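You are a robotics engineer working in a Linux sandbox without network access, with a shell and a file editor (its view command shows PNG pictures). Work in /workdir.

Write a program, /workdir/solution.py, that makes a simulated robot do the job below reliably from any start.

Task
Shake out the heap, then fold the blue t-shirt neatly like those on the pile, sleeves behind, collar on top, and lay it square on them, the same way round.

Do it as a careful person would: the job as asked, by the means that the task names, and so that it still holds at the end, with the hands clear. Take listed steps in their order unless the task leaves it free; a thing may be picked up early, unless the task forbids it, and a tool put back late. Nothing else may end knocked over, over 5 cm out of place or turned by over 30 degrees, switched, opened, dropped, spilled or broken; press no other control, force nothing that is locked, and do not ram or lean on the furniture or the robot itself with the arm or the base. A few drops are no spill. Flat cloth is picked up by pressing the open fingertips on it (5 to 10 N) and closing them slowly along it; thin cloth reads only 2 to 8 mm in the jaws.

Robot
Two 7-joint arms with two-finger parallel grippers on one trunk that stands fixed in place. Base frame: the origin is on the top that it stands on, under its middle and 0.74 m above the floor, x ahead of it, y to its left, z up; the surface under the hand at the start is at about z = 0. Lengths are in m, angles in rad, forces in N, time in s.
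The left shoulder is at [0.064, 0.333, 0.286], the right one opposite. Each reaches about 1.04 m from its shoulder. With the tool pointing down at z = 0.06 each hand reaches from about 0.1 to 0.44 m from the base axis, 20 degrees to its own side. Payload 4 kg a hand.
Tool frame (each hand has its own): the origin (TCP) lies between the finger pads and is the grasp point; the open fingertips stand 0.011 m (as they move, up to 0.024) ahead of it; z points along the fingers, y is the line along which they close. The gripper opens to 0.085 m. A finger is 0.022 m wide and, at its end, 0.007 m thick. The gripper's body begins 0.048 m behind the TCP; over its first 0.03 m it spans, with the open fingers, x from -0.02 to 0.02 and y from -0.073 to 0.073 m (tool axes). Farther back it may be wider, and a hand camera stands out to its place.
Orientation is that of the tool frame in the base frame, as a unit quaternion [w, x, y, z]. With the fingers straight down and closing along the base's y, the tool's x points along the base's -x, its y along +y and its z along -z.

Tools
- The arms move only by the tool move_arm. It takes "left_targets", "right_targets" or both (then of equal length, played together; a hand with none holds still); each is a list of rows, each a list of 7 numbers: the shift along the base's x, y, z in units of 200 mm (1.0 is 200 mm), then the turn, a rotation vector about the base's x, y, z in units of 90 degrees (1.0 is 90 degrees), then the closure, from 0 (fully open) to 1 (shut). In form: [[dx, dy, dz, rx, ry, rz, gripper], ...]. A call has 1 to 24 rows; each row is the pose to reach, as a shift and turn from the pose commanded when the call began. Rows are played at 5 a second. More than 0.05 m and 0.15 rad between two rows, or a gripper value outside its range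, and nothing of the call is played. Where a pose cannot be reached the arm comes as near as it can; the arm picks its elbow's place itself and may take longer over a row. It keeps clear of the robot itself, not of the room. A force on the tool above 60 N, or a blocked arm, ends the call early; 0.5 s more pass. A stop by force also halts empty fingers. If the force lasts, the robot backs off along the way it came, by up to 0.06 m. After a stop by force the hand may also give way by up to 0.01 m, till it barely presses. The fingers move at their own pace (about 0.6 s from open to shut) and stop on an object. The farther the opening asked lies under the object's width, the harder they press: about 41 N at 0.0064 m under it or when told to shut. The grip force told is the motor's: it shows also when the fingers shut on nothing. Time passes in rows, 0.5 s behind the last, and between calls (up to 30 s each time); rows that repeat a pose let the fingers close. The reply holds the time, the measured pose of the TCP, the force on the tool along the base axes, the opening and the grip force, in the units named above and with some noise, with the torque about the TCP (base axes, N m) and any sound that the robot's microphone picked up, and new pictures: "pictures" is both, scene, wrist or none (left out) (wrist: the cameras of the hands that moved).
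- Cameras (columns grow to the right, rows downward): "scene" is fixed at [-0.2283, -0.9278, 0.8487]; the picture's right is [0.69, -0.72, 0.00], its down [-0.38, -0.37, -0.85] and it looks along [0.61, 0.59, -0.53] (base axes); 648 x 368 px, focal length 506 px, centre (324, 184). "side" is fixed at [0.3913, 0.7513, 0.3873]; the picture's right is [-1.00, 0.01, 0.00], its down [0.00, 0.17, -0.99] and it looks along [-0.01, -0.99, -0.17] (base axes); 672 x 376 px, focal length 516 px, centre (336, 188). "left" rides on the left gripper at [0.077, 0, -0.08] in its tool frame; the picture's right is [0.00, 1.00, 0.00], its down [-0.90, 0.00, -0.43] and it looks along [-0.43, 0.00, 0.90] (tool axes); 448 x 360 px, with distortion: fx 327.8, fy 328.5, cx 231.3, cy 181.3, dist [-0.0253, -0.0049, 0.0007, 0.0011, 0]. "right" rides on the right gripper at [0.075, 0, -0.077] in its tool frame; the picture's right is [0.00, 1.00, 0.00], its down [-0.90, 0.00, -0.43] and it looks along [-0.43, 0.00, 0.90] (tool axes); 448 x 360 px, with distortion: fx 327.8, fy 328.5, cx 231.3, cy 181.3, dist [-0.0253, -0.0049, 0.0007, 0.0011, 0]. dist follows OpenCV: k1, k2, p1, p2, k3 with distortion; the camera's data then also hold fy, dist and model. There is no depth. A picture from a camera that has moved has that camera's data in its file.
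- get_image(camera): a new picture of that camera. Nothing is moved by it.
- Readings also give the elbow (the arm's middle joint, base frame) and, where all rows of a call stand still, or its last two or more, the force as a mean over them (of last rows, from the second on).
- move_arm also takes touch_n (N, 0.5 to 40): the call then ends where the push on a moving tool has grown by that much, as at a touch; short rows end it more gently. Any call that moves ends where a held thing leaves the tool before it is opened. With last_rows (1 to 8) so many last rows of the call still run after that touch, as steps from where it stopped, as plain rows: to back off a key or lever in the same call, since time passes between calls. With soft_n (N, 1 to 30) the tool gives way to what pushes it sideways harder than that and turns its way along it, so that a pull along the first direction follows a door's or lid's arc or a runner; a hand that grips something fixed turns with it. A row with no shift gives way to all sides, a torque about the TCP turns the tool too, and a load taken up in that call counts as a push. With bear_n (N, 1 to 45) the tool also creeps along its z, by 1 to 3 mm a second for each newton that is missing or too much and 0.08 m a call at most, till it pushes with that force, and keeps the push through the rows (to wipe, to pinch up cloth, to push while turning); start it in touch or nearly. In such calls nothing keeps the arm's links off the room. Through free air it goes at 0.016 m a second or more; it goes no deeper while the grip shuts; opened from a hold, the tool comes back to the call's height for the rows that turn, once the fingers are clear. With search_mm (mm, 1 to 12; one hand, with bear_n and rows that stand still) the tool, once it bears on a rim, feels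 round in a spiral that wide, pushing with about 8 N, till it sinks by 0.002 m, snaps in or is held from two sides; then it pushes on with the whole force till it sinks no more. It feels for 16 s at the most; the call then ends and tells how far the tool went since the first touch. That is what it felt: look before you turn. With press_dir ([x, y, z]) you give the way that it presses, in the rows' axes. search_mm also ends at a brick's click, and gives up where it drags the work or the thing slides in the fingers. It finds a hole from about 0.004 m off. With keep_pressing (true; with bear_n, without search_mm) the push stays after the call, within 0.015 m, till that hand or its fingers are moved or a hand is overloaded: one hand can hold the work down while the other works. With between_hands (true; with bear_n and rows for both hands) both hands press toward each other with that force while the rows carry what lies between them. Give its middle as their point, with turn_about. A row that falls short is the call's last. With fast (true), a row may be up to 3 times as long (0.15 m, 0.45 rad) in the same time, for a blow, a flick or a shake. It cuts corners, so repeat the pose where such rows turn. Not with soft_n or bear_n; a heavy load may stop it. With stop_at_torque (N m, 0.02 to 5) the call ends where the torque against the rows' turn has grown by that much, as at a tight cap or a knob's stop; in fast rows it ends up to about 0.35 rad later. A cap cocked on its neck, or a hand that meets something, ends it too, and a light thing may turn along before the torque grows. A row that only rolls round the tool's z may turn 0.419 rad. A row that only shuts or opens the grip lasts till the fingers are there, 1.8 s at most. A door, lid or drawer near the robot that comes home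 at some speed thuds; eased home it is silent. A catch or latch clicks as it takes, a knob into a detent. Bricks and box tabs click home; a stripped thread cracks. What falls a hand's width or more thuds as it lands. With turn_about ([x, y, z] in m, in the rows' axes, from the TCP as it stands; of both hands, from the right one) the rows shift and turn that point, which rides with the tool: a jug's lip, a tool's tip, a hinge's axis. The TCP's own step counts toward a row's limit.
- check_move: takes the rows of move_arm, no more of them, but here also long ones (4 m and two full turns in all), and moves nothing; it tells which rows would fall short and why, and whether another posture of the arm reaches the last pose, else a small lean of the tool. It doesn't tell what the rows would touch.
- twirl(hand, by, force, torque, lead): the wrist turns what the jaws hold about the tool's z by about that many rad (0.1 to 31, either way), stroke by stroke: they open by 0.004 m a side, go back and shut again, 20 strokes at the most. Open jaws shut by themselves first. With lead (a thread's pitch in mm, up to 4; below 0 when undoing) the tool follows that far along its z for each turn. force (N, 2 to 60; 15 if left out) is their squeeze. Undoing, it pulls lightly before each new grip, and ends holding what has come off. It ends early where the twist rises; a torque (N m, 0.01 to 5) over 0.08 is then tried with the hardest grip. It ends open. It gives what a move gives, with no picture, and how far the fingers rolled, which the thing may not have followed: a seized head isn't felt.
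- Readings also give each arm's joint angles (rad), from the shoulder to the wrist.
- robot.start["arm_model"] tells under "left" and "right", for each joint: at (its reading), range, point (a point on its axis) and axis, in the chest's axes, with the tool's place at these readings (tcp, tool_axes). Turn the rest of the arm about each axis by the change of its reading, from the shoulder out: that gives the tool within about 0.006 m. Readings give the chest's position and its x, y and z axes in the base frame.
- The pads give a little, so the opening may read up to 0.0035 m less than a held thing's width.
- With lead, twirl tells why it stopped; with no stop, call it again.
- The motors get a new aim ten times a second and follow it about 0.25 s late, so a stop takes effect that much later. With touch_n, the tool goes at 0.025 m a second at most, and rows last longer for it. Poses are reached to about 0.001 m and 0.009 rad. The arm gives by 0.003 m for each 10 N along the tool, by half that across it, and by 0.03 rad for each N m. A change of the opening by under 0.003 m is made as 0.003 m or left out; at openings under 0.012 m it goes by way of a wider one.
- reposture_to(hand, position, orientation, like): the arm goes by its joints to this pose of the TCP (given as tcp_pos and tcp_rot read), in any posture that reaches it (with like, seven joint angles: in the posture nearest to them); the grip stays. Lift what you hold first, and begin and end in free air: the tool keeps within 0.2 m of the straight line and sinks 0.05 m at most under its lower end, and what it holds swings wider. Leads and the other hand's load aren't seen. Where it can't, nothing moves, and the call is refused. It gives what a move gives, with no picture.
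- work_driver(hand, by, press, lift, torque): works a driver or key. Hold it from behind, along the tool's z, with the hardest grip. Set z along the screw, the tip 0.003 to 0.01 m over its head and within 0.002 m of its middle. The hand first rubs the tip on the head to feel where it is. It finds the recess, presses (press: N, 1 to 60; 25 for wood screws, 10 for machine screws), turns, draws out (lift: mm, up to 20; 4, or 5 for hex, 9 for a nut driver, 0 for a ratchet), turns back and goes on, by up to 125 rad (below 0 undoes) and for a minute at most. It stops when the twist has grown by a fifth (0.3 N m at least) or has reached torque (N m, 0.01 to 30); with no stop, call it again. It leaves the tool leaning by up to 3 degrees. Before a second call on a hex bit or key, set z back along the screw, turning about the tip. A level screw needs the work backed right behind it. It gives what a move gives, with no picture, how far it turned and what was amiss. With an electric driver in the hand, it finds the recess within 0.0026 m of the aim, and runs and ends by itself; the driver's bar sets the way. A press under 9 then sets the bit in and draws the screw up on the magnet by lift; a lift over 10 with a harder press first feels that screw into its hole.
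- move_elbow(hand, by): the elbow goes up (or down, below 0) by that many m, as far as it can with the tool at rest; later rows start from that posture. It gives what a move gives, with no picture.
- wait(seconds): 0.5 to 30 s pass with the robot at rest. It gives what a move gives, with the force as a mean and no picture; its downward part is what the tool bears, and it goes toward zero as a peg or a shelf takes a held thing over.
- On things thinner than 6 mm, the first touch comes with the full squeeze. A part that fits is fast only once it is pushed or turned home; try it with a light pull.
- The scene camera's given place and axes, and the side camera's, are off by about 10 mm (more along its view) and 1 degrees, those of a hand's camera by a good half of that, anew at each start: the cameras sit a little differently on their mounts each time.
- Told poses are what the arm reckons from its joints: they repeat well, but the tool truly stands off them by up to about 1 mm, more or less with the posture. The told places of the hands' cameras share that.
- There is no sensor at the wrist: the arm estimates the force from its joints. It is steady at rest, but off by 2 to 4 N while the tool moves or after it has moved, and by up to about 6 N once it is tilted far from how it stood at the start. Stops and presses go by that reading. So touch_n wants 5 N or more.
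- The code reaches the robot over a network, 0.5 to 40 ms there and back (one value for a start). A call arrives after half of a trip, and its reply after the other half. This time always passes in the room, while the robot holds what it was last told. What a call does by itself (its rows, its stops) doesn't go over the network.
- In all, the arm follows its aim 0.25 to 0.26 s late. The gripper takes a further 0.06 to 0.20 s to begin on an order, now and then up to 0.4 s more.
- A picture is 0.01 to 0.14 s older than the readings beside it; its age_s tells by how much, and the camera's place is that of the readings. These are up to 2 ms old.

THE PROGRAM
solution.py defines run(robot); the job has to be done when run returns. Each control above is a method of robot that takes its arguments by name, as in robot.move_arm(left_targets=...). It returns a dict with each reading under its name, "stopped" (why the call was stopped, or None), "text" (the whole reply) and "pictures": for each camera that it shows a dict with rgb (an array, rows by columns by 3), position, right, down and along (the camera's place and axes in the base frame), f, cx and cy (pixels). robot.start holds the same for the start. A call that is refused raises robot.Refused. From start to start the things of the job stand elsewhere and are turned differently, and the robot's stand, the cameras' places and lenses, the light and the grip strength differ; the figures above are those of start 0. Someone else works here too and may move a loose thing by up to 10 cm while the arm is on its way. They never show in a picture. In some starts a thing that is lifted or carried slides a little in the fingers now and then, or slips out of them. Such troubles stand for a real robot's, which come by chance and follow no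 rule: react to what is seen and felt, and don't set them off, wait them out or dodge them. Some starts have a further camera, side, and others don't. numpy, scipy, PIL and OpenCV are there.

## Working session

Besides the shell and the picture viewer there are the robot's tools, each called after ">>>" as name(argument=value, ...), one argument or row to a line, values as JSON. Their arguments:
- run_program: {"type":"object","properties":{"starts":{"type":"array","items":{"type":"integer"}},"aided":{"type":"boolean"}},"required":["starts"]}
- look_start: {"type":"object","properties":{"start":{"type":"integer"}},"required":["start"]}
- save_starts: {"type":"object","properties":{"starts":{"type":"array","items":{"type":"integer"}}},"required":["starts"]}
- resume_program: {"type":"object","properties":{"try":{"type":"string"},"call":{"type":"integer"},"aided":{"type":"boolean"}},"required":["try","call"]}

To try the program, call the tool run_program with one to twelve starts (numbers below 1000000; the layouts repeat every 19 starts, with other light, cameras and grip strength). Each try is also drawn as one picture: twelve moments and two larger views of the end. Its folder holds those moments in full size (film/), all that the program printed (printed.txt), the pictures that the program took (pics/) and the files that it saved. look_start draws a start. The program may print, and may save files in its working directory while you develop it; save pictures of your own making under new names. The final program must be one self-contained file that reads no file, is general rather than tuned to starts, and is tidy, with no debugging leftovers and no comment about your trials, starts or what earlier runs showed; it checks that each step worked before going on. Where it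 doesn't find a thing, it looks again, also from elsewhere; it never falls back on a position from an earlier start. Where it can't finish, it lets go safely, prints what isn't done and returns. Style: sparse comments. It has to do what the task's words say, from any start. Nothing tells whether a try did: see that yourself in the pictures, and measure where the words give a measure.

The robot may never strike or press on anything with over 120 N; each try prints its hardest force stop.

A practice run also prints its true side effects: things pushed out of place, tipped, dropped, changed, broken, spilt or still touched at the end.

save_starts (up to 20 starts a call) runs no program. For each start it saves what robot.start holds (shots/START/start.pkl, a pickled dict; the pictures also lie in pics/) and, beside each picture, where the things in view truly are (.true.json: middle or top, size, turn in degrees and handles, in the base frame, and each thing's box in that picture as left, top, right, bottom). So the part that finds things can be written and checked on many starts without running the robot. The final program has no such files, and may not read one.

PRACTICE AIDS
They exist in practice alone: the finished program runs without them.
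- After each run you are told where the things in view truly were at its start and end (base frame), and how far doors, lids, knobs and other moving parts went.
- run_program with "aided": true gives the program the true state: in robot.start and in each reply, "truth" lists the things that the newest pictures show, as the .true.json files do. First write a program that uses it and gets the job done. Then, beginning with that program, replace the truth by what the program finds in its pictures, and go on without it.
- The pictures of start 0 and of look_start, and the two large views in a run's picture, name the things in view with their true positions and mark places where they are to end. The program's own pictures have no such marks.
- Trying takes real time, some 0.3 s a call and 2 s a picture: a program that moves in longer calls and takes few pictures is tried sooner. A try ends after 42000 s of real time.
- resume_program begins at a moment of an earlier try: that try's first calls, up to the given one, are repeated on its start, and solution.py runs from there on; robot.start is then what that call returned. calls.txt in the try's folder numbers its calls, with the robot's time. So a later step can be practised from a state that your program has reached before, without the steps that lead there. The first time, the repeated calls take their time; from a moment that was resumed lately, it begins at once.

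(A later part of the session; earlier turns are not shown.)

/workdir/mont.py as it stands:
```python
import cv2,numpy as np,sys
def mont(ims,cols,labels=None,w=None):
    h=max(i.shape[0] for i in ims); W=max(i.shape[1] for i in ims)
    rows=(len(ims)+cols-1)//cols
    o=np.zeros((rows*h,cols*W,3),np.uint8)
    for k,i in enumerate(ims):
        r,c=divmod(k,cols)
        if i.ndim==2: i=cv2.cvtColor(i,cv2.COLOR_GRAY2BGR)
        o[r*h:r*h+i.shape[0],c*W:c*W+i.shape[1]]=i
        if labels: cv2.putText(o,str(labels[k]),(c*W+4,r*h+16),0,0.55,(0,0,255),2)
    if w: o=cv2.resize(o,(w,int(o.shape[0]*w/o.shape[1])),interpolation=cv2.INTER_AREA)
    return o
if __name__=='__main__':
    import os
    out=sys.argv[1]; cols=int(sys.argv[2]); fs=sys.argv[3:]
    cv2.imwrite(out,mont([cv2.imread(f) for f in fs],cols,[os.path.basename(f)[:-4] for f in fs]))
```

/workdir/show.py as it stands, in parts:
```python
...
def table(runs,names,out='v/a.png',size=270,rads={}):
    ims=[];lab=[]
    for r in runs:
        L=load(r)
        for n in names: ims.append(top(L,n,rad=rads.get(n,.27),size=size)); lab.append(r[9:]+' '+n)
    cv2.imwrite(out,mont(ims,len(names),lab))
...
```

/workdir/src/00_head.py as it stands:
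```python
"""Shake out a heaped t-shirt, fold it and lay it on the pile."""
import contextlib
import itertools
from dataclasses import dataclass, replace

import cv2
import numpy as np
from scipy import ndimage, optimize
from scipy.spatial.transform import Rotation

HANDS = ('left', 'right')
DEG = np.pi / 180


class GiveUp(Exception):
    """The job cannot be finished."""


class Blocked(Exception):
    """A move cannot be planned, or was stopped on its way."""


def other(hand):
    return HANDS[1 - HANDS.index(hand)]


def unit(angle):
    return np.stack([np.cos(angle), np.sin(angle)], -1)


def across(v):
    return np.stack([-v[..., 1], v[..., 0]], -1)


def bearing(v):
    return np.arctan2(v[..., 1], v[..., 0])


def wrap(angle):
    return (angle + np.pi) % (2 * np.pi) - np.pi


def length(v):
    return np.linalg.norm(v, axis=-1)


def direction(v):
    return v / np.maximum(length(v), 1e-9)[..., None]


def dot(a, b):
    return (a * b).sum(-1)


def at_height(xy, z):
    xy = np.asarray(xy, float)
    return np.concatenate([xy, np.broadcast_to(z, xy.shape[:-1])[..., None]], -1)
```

View /workdir/v/a.png

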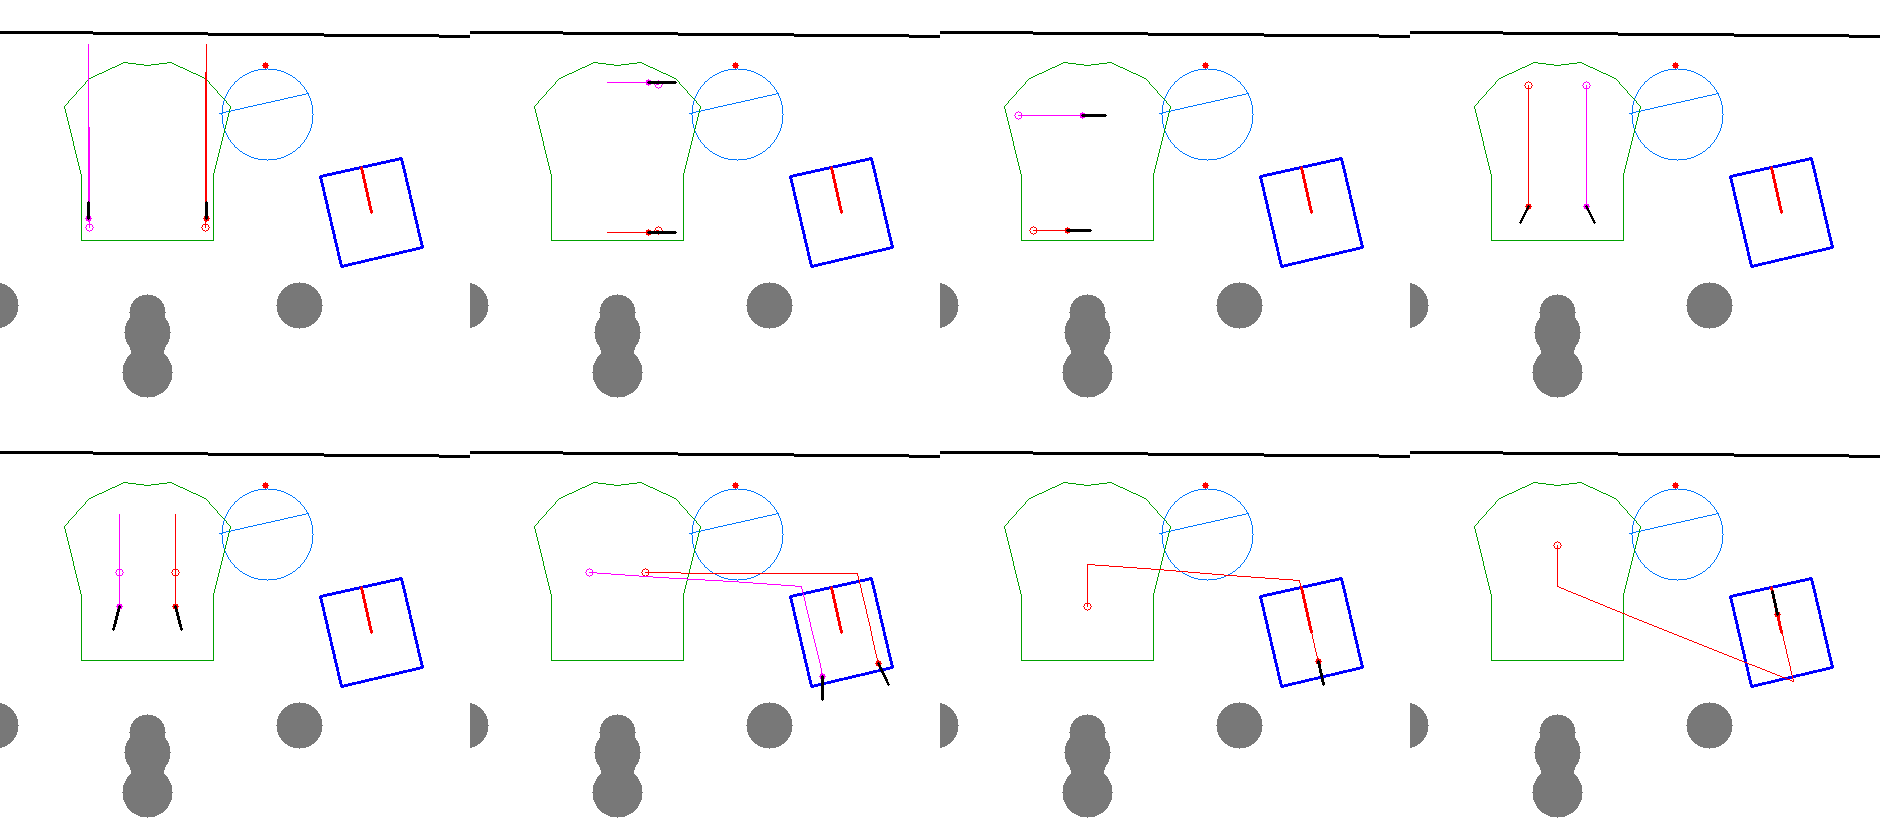

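>>> run_program(
  starts=[323,342,361,380,193,212,232,211,197,399,418,437],
  aided=true,
)

```text
start 323: the program ran to its end; ended at 204 s after 129 calls; force stops 0; side effects: none; picture: runs/011_start323/film.png
truly, at the start (base frame, m): blue t-shirt middle [0.473, -0.26, 0.034], its own corners (two of the hem, then the upper outer ends) [[0.379, -0.24, 0.002], [0.455, -0.294, 0.001], [0.518, -0.349, 0.001], [0.475, -0.156, 0.001]], the middle of its top edge [0.579, -0.256, 0.009], 24% lying open; folded blue t-shirt middle [0.261, -0.486, 0.03], turned -77.0 degrees; folded blue t-shirt middle [0.254, -0.479, 0.01], turned -80.0 degrees
truly, at the end (base frame, m): blue t-shirt middle [0.262, -0.485, 0.059], its own corners (two of the hem, then the upper outer ends) [[0.34, -0.451, 0.051], [0.319, -0.48, 0.042], [0.33, -0.493, 0.068], [0.284, -0.474, 0.07]], the middle of its top edge [0.354, -0.472, 0.078], 24% lying open; folded blue t-shirt middle [0.261, -0.486, 0.03], turned -77.0 degrees; folded blue t-shirt middle [0.254, -0.479, 0.01], turned -80.0 degrees; label feeder middle [0.216, 0.42, 0.038], turned -90.0 degrees
truly, parts that move: dispatch carton front flap turns from -90 (shut) to 60 (open) degrees: 6 at the start, 6 to 6 on the way, 6 at the end; dispatch carton left flap turns from -90 (shut) to 60 (open) degrees: 7 at the start, 7 to 7 on the way, 7 at the end

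start 342: the program ran to its end; ended at 169 s after 127 calls; force stops 0; side effects: none; picture: runs/011_start342/film.png
truly, at the start (base frame, m): blue t-shirt middle [0.473, -0.26, 0.034], its own corners (two of the hem, then the upper outer ends) [[0.379, -0.24, 0.002], [0.455, -0.294, 0.001], [0.518, -0.349, 0.001], [0.475, -0.155, 0.001]], the middle of its top edge [0.579, -0.256, 0.009], 24% lying open; folded blue t-shirt middle [0.261, -0.486, 0.03], turned -77.0 degrees; folded blue t-shirt middle [0.254, -0.479, 0.01], turned -80.0 degrees
truly, at the end (base frame, m): blue t-shirt middle [0.296, -0.457, 0.05], its own corners (two of the hem, then the upper outer ends) [[0.39, -0.446, 0.003], [0.285, -0.381, 0.009], [0.347, -0.523, 0.057], [0.324, -0.38, 0.046]], the middle of its top edge [0.224, -0.501, 0.053], 30% lying open; folded blue t-shirt middle [0.261, -0.486, 0.03], turned -77.0 degrees; folded blue t-shirt middle [0.254, -0.479, 0.01], turned -80.0 degrees; label feeder middle [0.216, 0.42, 0.038], turned -90.0 degrees; dispatch carton front flap middle [-0.03, -0.75, -0.03], turned to 6.0 degrees (shut -90.0, open 60.0)
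truly, parts that move: dispatch carton front flap turns from -90 (shut) to 60 (open) degrees: 6 at the start, 6 to 6 on the way, 6 at the end; dispatch carton left flap turns from -90 (shut) to 60 (open) degrees: 7 at the start, 7 to 7 on the way, 7 at the end

start 361: the program ran to its end; ended at 198 s after 126 calls; force stops 0; side effects: none; picture: runs/011_start361/film.png
truly, at the start (base frame, m): blue t-shirt middle [0.473, -0.26, 0.034], its own corners (two of the hem, then the upper outer ends) [[0.379, -0.24, 0.002], [0.455, -0.294, 0.001], [0.518, -0.349, 0.001], [0.475, -0.155, 0.001]], the middle of its top edge [0.579, -0.256, 0.009], 24% lying open; folded blue t-shirt middle [0.261, -0.486, 0.03], turned -77.0 degrees; folded blue t-shirt middle [0.254, -0.479, 0.01], turned -80.0 degrees
truly, at the end (base frame, m): blue t-shirt middle [0.229, -0.452, 0.051], its own corners (two of the hem, then the upper outer ends) [[0.178, -0.334, 0.012], [0.293, -0.357, 0.041], [0.215, -0.467, 0.057], [0.306, -0.475, 0.056]], the middle of its top edge [0.321, -0.464, 0.042], 30% lying open; folded blue t-shirt middle [0.261, -0.486, 0.03], turned -77.0 degrees; folded blue t-shirt middle [0.254, -0.479, 0.01], turned -80.0 degrees; label feeder middle [0.216, 0.42, 0.038], turned -90.0 degrees
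truly, parts that move: dispatch carton front flap turns from -90 (shut) to 60 (open) degrees: 6 at the start, 6 to 6 on the way, 6 at the end

start 380: the program ran to its end; ended at 160 s after 107 calls; force stops 0; side effects: none; picture: runs/011_start380/film.png
truly, at the start (base frame, m): blue t-shirt middle [0.473, -0.26, 0.034], its own corners (two of the hem, then the upper outer ends) [[0.379, -0.24, 0.002], [0.455, -0.294, 0.001], [0.518, -0.349, 0.001], [0.475, -0.155, 0.001]], the middle of its top edge [0.579, -0.256, 0.009], 24% lying open; folded blue t-shirt middle [0.261, -0.486, 0.03], turned -77.0 degrees; folded blue t-shirt middle [0.254, -0.479, 0.01], turned -80.0 degrees
truly, at the end (base frame, m): blue t-shirt middle [0.279, -0.452, 0.053], its own corners (two of the hem, then the upper outer ends) [[0.391, -0.316, 0.018], [0.319, -0.345, 0.01], [0.319, -0.531, 0.046], [0.332, -0.385, 0.072]], the middle of its top edge [0.221, -0.512, 0.069], 29% lying open; folded blue t-shirt middle [0.261, -0.486, 0.03], turned -77.0 degrees; folded blue t-shirt middle [0.254, -0.479, 0.01], turned -80.0 degrees; label feeder middle [0.216, 0.42, 0.038], turned -90.0 degrees; dispatch carton front flap middle [-0.03, -0.75, -0.03], turned to 6.0 degrees (shut -90.0, open 60.0)
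truly, parts that move: dispatch carton front flap turns from -90 (shut) to 60 (open) degrees: 6 at the start, 6 to 6 on the way, 6 at the end; dispatch carton left flap turns from -90 (shut) to 60 (open) degrees: 7 at the start, 7 to 7 on the way, 7 at the end

start 193: the program ran to its end; ended at 159 s after 110 calls; force stops 0; side effects: none; picture: runs/011_start193/film.png
truly, at the start (base frame, m): blue t-shirt middle [0.455, 0.024, 0.034], its own corners (two of the hem, then the upper outer ends) [[0.363, -0.001, 0.002], [0.455, -0.014, 0.001], [0.536, -0.034, 0.001], [0.41, 0.119, 0.001]], the middle of its top edge [0.548, 0.076, 0.009], 24% lying open; folded blue t-shirt middle [0.253, -0.228, 0.03], turned -85.0 degrees; folded blue t-shirt middle [0.247, -0.223, 0.01], turned -88.0 degrees
truly, at the end (base frame, m): blue t-shirt middle [0.243, -0.262, 0.063], its own corners (two of the hem, then the upper outer ends) [[0.314, -0.242, 0.055], [0.315, -0.301, 0.054], [0.283, -0.235, 0.071], [0.281, -0.196, 0.051]], the middle of its top edge [0.345, -0.266, 0.042], 20% lying open; folded blue t-shirt middle [0.253, -0.228, 0.03], turned -85.0 degrees; folded blue t-shirt middle [0.247, -0.223, 0.01], turned -88.0 degrees; dispatch carton front flap middle [-0.03, -0.45, -0.03], turned to 6.0 degrees (shut -90.0, open 60.0); label feeder middle [0.216, 0.72, 0.038], turned -90.0 degrees
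truly, parts that move: dispatch carton front flap turns from -90 (shut) to 60 (open) degrees: 6 at the start, 6 to 6 on the way, 6 at the end; dispatch carton left flap turns from -90 (shut) to 60 (open) degrees: 7 at the start, 7 to 7 on the way, 7 at the end

start 212: the program ran to its end; ended at 150 s after 108 calls; force stops 0; side effects: none; picture: runs/011_start212/film.png
truly, at the start (base frame, m): blue t-shirt middle [0.455, 0.024, 0.034], its own corners (two of the hem, then the upper outer ends) [[0.363, -0.001, 0.002], [0.455, -0.014, 0.001], [0.536, -0.034, 0.001], [0.41, 0.119, 0.001]], the middle of its top edge [0.548, 0.076, 0.009], 24% lying open; folded blue t-shirt middle [0.253, -0.228, 0.03], turned -85.0 degrees; folded blue t-shirt middle [0.247, -0.223, 0.01], turned -88.0 degrees
truly, at the end (base frame, m): blue t-shirt middle [0.237, -0.229, 0.057], its own corners (two of the hem, then the upper outer ends) [[0.328, -0.14, 0.057], [0.336, -0.297, 0.06], [0.278, -0.222, 0.048], [0.288, -0.197, 0.046]], the middle of its top edge [0.33, -0.229, 0.053], 27% lying open; folded blue t-shirt middle [0.253, -0.228, 0.03], turned -85.0 degrees; folded blue t-shirt middle [0.247, -0.223, 0.01], turned -88.0 degrees; dispatch carton front flap middle [-0.03, -0.45, -0.03], turned to 6.0 degrees (shut -90.0, open 60.0); label feeder middle [0.216, 0.72, 0.038], turned -90.0 degrees
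truly, parts that move: dispatch carton front flap turns from -90 (shut) to 60 (open) degrees: 6 at the start, 6 to 6 on the way, 6 at the end; dispatch carton left flap turns from -90 (shut) to 60 (open) degrees: 7 at the start, 7 to 7 on the way, 7 at the end

start 232: the program ran to its end; ended at 240 s after 154 calls; force stops 0; side effects: none; picture: runs/011_start232/film.png
truly, at the start (base frame, m): blue t-shirt middle [0.501, -0.142, 0.034], its own corners (two of the hem, then the upper outer ends) [[0.44, -0.216, 0.002], [0.522, -0.173, 0.001], [0.6, -0.142, 0.001], [0.409, -0.092, 0.001]], the middle of its top edge [0.545, -0.045, 0.009], 23% lying open; folded blue t-shirt middle [0.347, -0.482, 0.03], turned -55.0 degrees
truly, at the end (base frame, m): blue t-shirt middle [0.415, -0.337, 0.031], its own corners (two of the hem, then the upper outer ends) [[0.384, -0.274, 0.002], [0.43, -0.405, 0.001], [0.419, -0.38, 0.01], [0.399, -0.335, 0.002]], the middle of its top edge [0.418, -0.271, 0.005], 21% lying open; folded blue t-shirt middle [0.347, -0.482, 0.03], turned -55.0 degrees; folded blue t-shirt middle [0.338, -0.483, 0.01], turned -57.0 degrees; label feeder middle [-0.215, 0.238, 0.038], turned -45.0 degrees; dispatch carton front flap middle [0.438, -0.763, -0.03], turned to 6.0 degrees (shut -90.0, open 60.0)
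truly, parts that move: dispatch carton front flap turns from -90 (shut) to 60 (open) degrees: 6 at the start, 6 to 6 on the way, 6 at the end

start 211: the program ran to its end; ended at 199 s after 142 calls; force stops 0; side effects: none; picture: runs/011_start211/film.png
truly, at the start (base frame, m): blue t-shirt middle [0.37, -0.049, 0.034], its own corners (two of the hem, then the upper outer ends) [[0.326, -0.134, 0.002], [0.398, -0.075, 0.001], [0.468, -0.03, 0.001], [0.27, -0.018, 0.001]], the middle of its top edge [0.395, 0.054, 0.009], 23% lying open; folded blue t-shirt middle [0.361, -0.32, 0.03], turned -39.0 degrees; folded blue t-shirt middle [0.353, -0.32, 0.01], turned -41.0 degrees
truly, at the end (base frame, m): blue t-shirt middle [0.355, -0.334, 0.055], its own corners (two of the hem, then the upper outer ends) [[0.358, -0.22, 0.05], [0.459, -0.308, 0.063], [0.387, -0.318, 0.047], [0.369, -0.299, 0.05]], the middle of its top edge [0.413, -0.264, 0.046], 28% lying open; folded blue t-shirt middle [0.361, -0.32, 0.03], turned -39.0 degrees; folded blue t-shirt middle [0.353, -0.32, 0.01], turned -41.0 degrees; label feeder middle [-0.286, 0.308, 0.038], turned -45.0 degrees; dispatch carton front flap middle [0.368, -0.693, -0.03], turned to 6.0 degrees (shut -90.0, open 60.0)
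truly, parts that move: dispatch carton front flap turns from -90 (shut) to 60 (open) degrees: 6 at the start, 6 to 6 on the way, 6 at the end

start 197: the program ran to its end; ended at 96 s after 61 calls; force stops 0; side effects: none; picture: runs/011_start197/film.png
truly, at the start (base frame, m): blue t-shirt middle [0.573, -0.176, 0.034], its own corners (two of the hem, then the upper outer ends) [[0.547, -0.268, 0.002], [0.606, -0.197, 0.001], [0.665, -0.138, 0.001], [0.469, -0.167, 0.001]], the middle of its top edge [0.577, -0.07, 0.009], 24% lying open; folded blue t-shirt middle [0.507, -0.487, 0.03], turned -67.0 degrees; folded blue t-shirt middle [0.497, -0.489, 0.01], turned -70.0 degrees
truly, at the end (base frame, m): blue t-shirt middle [0.403, -0.093, 0.009], its own corners (two of the hem, then the upper outer ends) [[0.437, -0.252, 0.007], [0.554, -0.042, 0.014], [0.446, 0.036, 0.007], [0.254, -0.196, 0.001]], the middle of its top edge [0.265, 0.004, 0.002], 68% lying open; label feeder middle [-0.144, 0.167, 0.038], turned -45.0 degrees

start 399: the program ran to its end; ended at 204 s after 134 calls; force stops 0; side effects: none; picture: runs/011_start399/film.png
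truly, at the start (base frame, m): blue t-shirt middle [0.473, -0.26, 0.034], its own corners (two of the hem, then the upper outer ends) [[0.379, -0.24, 0.002], [0.455, -0.294, 0.001], [0.518, -0.349, 0.001], [0.475, -0.156, 0.001]], the middle of its top edge [0.579, -0.256, 0.009], 24% lying open; folded blue t-shirt middle [0.261, -0.486, 0.03], turned -77.0 degrees; folded blue t-shirt middle [0.254, -0.479, 0.01], turned -80.0 degrees
truly, at the end (base frame, m): blue t-shirt middle [0.346, -0.069, 0.013], its own corners (two of the hem, then the upper outer ends) [[0.523, -0.155, 0.022], [0.472, -0.203, 0.002], [0.278, -0.028, 0.025], [0.283, -0.05, 0.016]], the middle of its top edge [0.192, 0.01, 0.002], 34% lying open; folded blue t-shirt middle [0.261, -0.486, 0.03], turned -77.0 degrees; folded blue t-shirt middle [0.254, -0.479, 0.01], turned -80.0 degrees; label feeder middle [0.216, 0.42, 0.038], turned -90.0 degrees
truly, parts that move: dispatch carton front flap turns from -90 (shut) to 60 (open) degrees: 6 at the start, 6 to 6 on the way, 6 at the end; dispatch carton left flap turns from -90 (shut) to 60 (open) degrees: 7 at the start, 7 to 7 on the way, 7 at the end

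start 418: the program ran to its end; ended at 205 s after 130 calls; force stops 0; side effects: none; picture: runs/011_start418/film.png
truly, at the start (base frame, m): blue t-shirt middle [0.473, -0.26, 0.034], its own corners (two of the hem, then the upper outer ends) [[0.379, -0.24, 0.002], [0.455, -0.294, 0.001], [0.518, -0.349, 0.001], [0.475, -0.156, 0.001]], the middle of its top edge [0.579, -0.256, 0.009], 24% lying open; folded blue t-shirt middle [0.261, -0.486, 0.03], turned -77.0 degrees; folded blue t-shirt middle [0.254, -0.479, 0.01], turned -80.0 degrees
truly, at the end (base frame, m): blue t-shirt middle [0.341, -0.413, 0.036], its own corners (two of the hem, then the upper outer ends) [[0.408, -0.348, 0.042], [0.412, -0.365, 0.021], [0.292, -0.43, 0.079], [0.257, -0.337, 0.011]], the middle of its top edge [0.269, -0.524, 0.048], 30% lying open; folded blue t-shirt middle [0.261, -0.486, 0.03], turned -77.0 degrees; folded blue t-shirt middle [0.254, -0.479, 0.01], turned -80.0 degrees; label feeder middle [0.216, 0.42, 0.038], turned -90.0 degrees
truly, parts that move: dispatch carton front flap turns from -90 (shut) to 60 (open) degrees: 6 at the start, 6 to 6 on the way, 6 at the end; dispatch carton left flap turns from -90 (shut) to 60 (open) degrees: 7 at the start, 7 to 7 on the way, 7 at the end

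start 437: the program ran to its end; ended at 233 s after 151 calls; force stops 0; side effects: none; picture: runs/011_start437/film.png
truly, at the start (base frame, m): blue t-shirt middle [0.473, -0.26, 0.034], its own corners (two of the hem, then the upper outer ends) [[0.379, -0.24, 0.002], [0.455, -0.294, 0.001], [0.518, -0.349, 0.001], [0.475, -0.156, 0.001]], the middle of its top edge [0.579, -0.256, 0.009], 24% lying open; folded blue t-shirt middle [0.261, -0.486, 0.03], turned -77.0 degrees; folded blue t-shirt middle [0.254, -0.479, 0.01], turned -80.0 degrees
truly, at the end (base frame, m): blue t-shirt middle [0.233, -0.456, 0.051], its own corners (two of the hem, then the upper outer ends) [[0.171, -0.327, 0.008], [0.329, -0.382, 0.042], [0.204, -0.453, 0.06], [0.293, -0.448, 0.054]], the middle of its top edge [0.286, -0.486, 0.047], 31% lying open; folded blue t-shirt middle [0.261, -0.486, 0.03], turned -77.0 degrees; folded blue t-shirt middle [0.254, -0.479, 0.01], turned -80.0 degrees; label feeder middle [0.216, 0.42, 0.038], turned -90.0 degrees
truly, parts that move: dispatch carton front flap turns from -90 (shut) to 60 (open) degrees: 6 at the start, 6 to 6 on the way, 6 at the end
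```

```bash
cd /workdir; for d in runs/011_*; do echo "== $d"; grep -h "^HELD" $d/log.txt | tr -d '\n' | sed 's/HELD//g'; echo; grep -h "REFUSED\|Error\|Blocked\|GiveUp" $d/log.txt | head -3; grep "^#" $d/log.txt | tail -1 | cut -c1-30; grep "^#" $d/log.txt | grep -v move_elbo | grep -o "^#[0-9]*\|the held thing left.*\|the arm was blocked.*\|force on the tool.*\|[a-z]* hand out of reach" | grep -B1 -v "^#" | tr '\n' ' ' | cut -c1-300; echo; done
```

```text
== runs/011_start193
 [4.4 5.2] [3.6 5.2] [4.  3.6] [3.6 4.4] [6. 0.]
#107 t=158.6 reposture r0 2.1s
#77 right hand out of reach 

== runs/011_start197
 [4.8 4.5] [5.1 4. ]
#58 t=96.2 move_elbo r0 0.8s/3

== runs/011_start211
 [4.4 4.4] [3.6 4. ] [6.4 4.4] [ 5.6 12.8] [7.2 6. ]
#139 t=199.3 move_elbo r0 2.2s

== runs/011_start212
 [ 4.4 19.1] [3.7 3.2] [4.8 3.9] [5.3 3.9] [4.8 4.4]
#105 t=150.3 move_elbo r0 1.8s

== runs/011_start232
 [4.  5.1] [3.6 3.2] [4.4 4.7] [4.  3.2] [5.5 6.8]
REFUSED reposture_to it found no way there; nothing moved
REFUSED reposture_to it found no way there; nothing moved
REFUSED reposture_to it found no way there; nothing moved
#147 t=240.2 move_elbo r0 0.9s
#54 left hand out of reach #57 left hand out of reach -- #130 left hand out of reach #133 left hand out of reach -- #137 left hand out of reach -- #141 left hand out of reach #145 left hand out of reach 

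== runs/011_start323
 [3.6 4.4] [4. 4.] [4.4 4. ] [4.4 4. ] [7.6 7.6] [5.2]
#126 t=203.5 move_arm r2 1.0s/
#109 force on the tool changed by as much as was asked; the commanded pose now lies on the row's line, as far along as the tool got stopped in row 2 (right hand): the force on the tool changed by as much as was asked; the commanded pose now lies on the row's line, as far along as the tool got 

== runs/011_start342
 [5.1 3.5] [4.7 4.7] [3.9 0. ] [11.3  0. ] [4.3 3.9] [4.7]
#124 t=168.9 move_arm r2 0.9s/
#108 force on the tool changed by as much as was asked; the commanded pose now lies on the row's line, as far along as the tool got stopped in row 2 (right hand): the force on the tool changed by as much as was asked; the commanded pose now lies on the row's line, as far along as the tool got 

== runs/011_start361
 [3.6 4.8] [3.2 3.2] [5.2 5.2] [5.2 4.1] [4.8 5.6] [8.]
#123 t=197.7 move_arm r2 0.9s/
#108 force on the tool changed by as much as was asked; the commanded pose now lies on the row's line, as far along as the tool got stopped in row 2 (right hand): the force on the tool changed by as much as was asked; the commanded pose now lies on the row's line, as far along as the tool got 

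== runs/011_start380
 [5.7 4.4] [3.9 4.4] [3.9 0. ] [3.6 0. ] [22.4]
#104 t=159.6 move_arm r2 0.9s/
#88 force on the tool changed by as much as was asked; the commanded pose now lies on the row's line, as far along as the tool got stopped in row 2 (right hand): the force on the tool changed by as much as was asked; the commanded pose now lies on the row's line, as far along as the tool got 

== runs/011_start399
 [6.  4.5] [3.3 3.6] [5.1 7.5] [6.9 7.5] [0. 0.] [0.]
#131 t=203.7 move_arm r6 1.9s/
#117 force on the tool changed by as much as was asked; the commanded pose now lies on the row's line, as far along as the tool got stopped in row 2 (right hand): the force on the tool changed by as much as was asked; the commanded pose now lies on the row's line, as far along as the tool got 

== runs/011_start418
 [3.6 4. ] [4.3 4.3] [4. 0.] [4.  2.4] [0. 0.] [3.6]
#127 t=204.8 move_arm r6 1.7s/
#113 force on the tool changed by as much as was asked; the commanded pose now lies on the row's line, as far along as the tool got stopped in row 2 (right hand): the force on the tool changed by as much as was asked; the commanded pose now lies on the row's line, as far along as the tool got 

== runs/011_start437
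 [3.8 4.6] [4.9 7.3] [4.9 3.8] [3.8 3.8] [6.6 8.4] [5.9]
#148 t=232.5 reposture r0 2.6s
#126 force on the tool changed by as much as was asked; the commanded pose now lies on the row's line, as far along as the tool got stopped in row 2 (right hand): the force on the tool changed by as much as was asked; the commanded pose now lies on the row's line, as far along as the tool got 
```

```bash
cd /workdir; python3 -c "
from show import *
R=['011_start%d'%i for i in (323,342,361,380,193,212)]
table(R,['s1','s2','side0','side1','half','end'],size=300,rads={'half':.16,'end':.16,'s2':.25,'side0':.25,'side1':.25})
R=['011_start%d'%i for i in (232,211,197,399,418,437)]
table(R,['s1','s2','side0','side1','half','end'],out='v/b.png',size=300,rads={'half':.16,'end':.16,'s2':.25,'side0':.25,'side1':.25})
"
```

```text
(no output)
```

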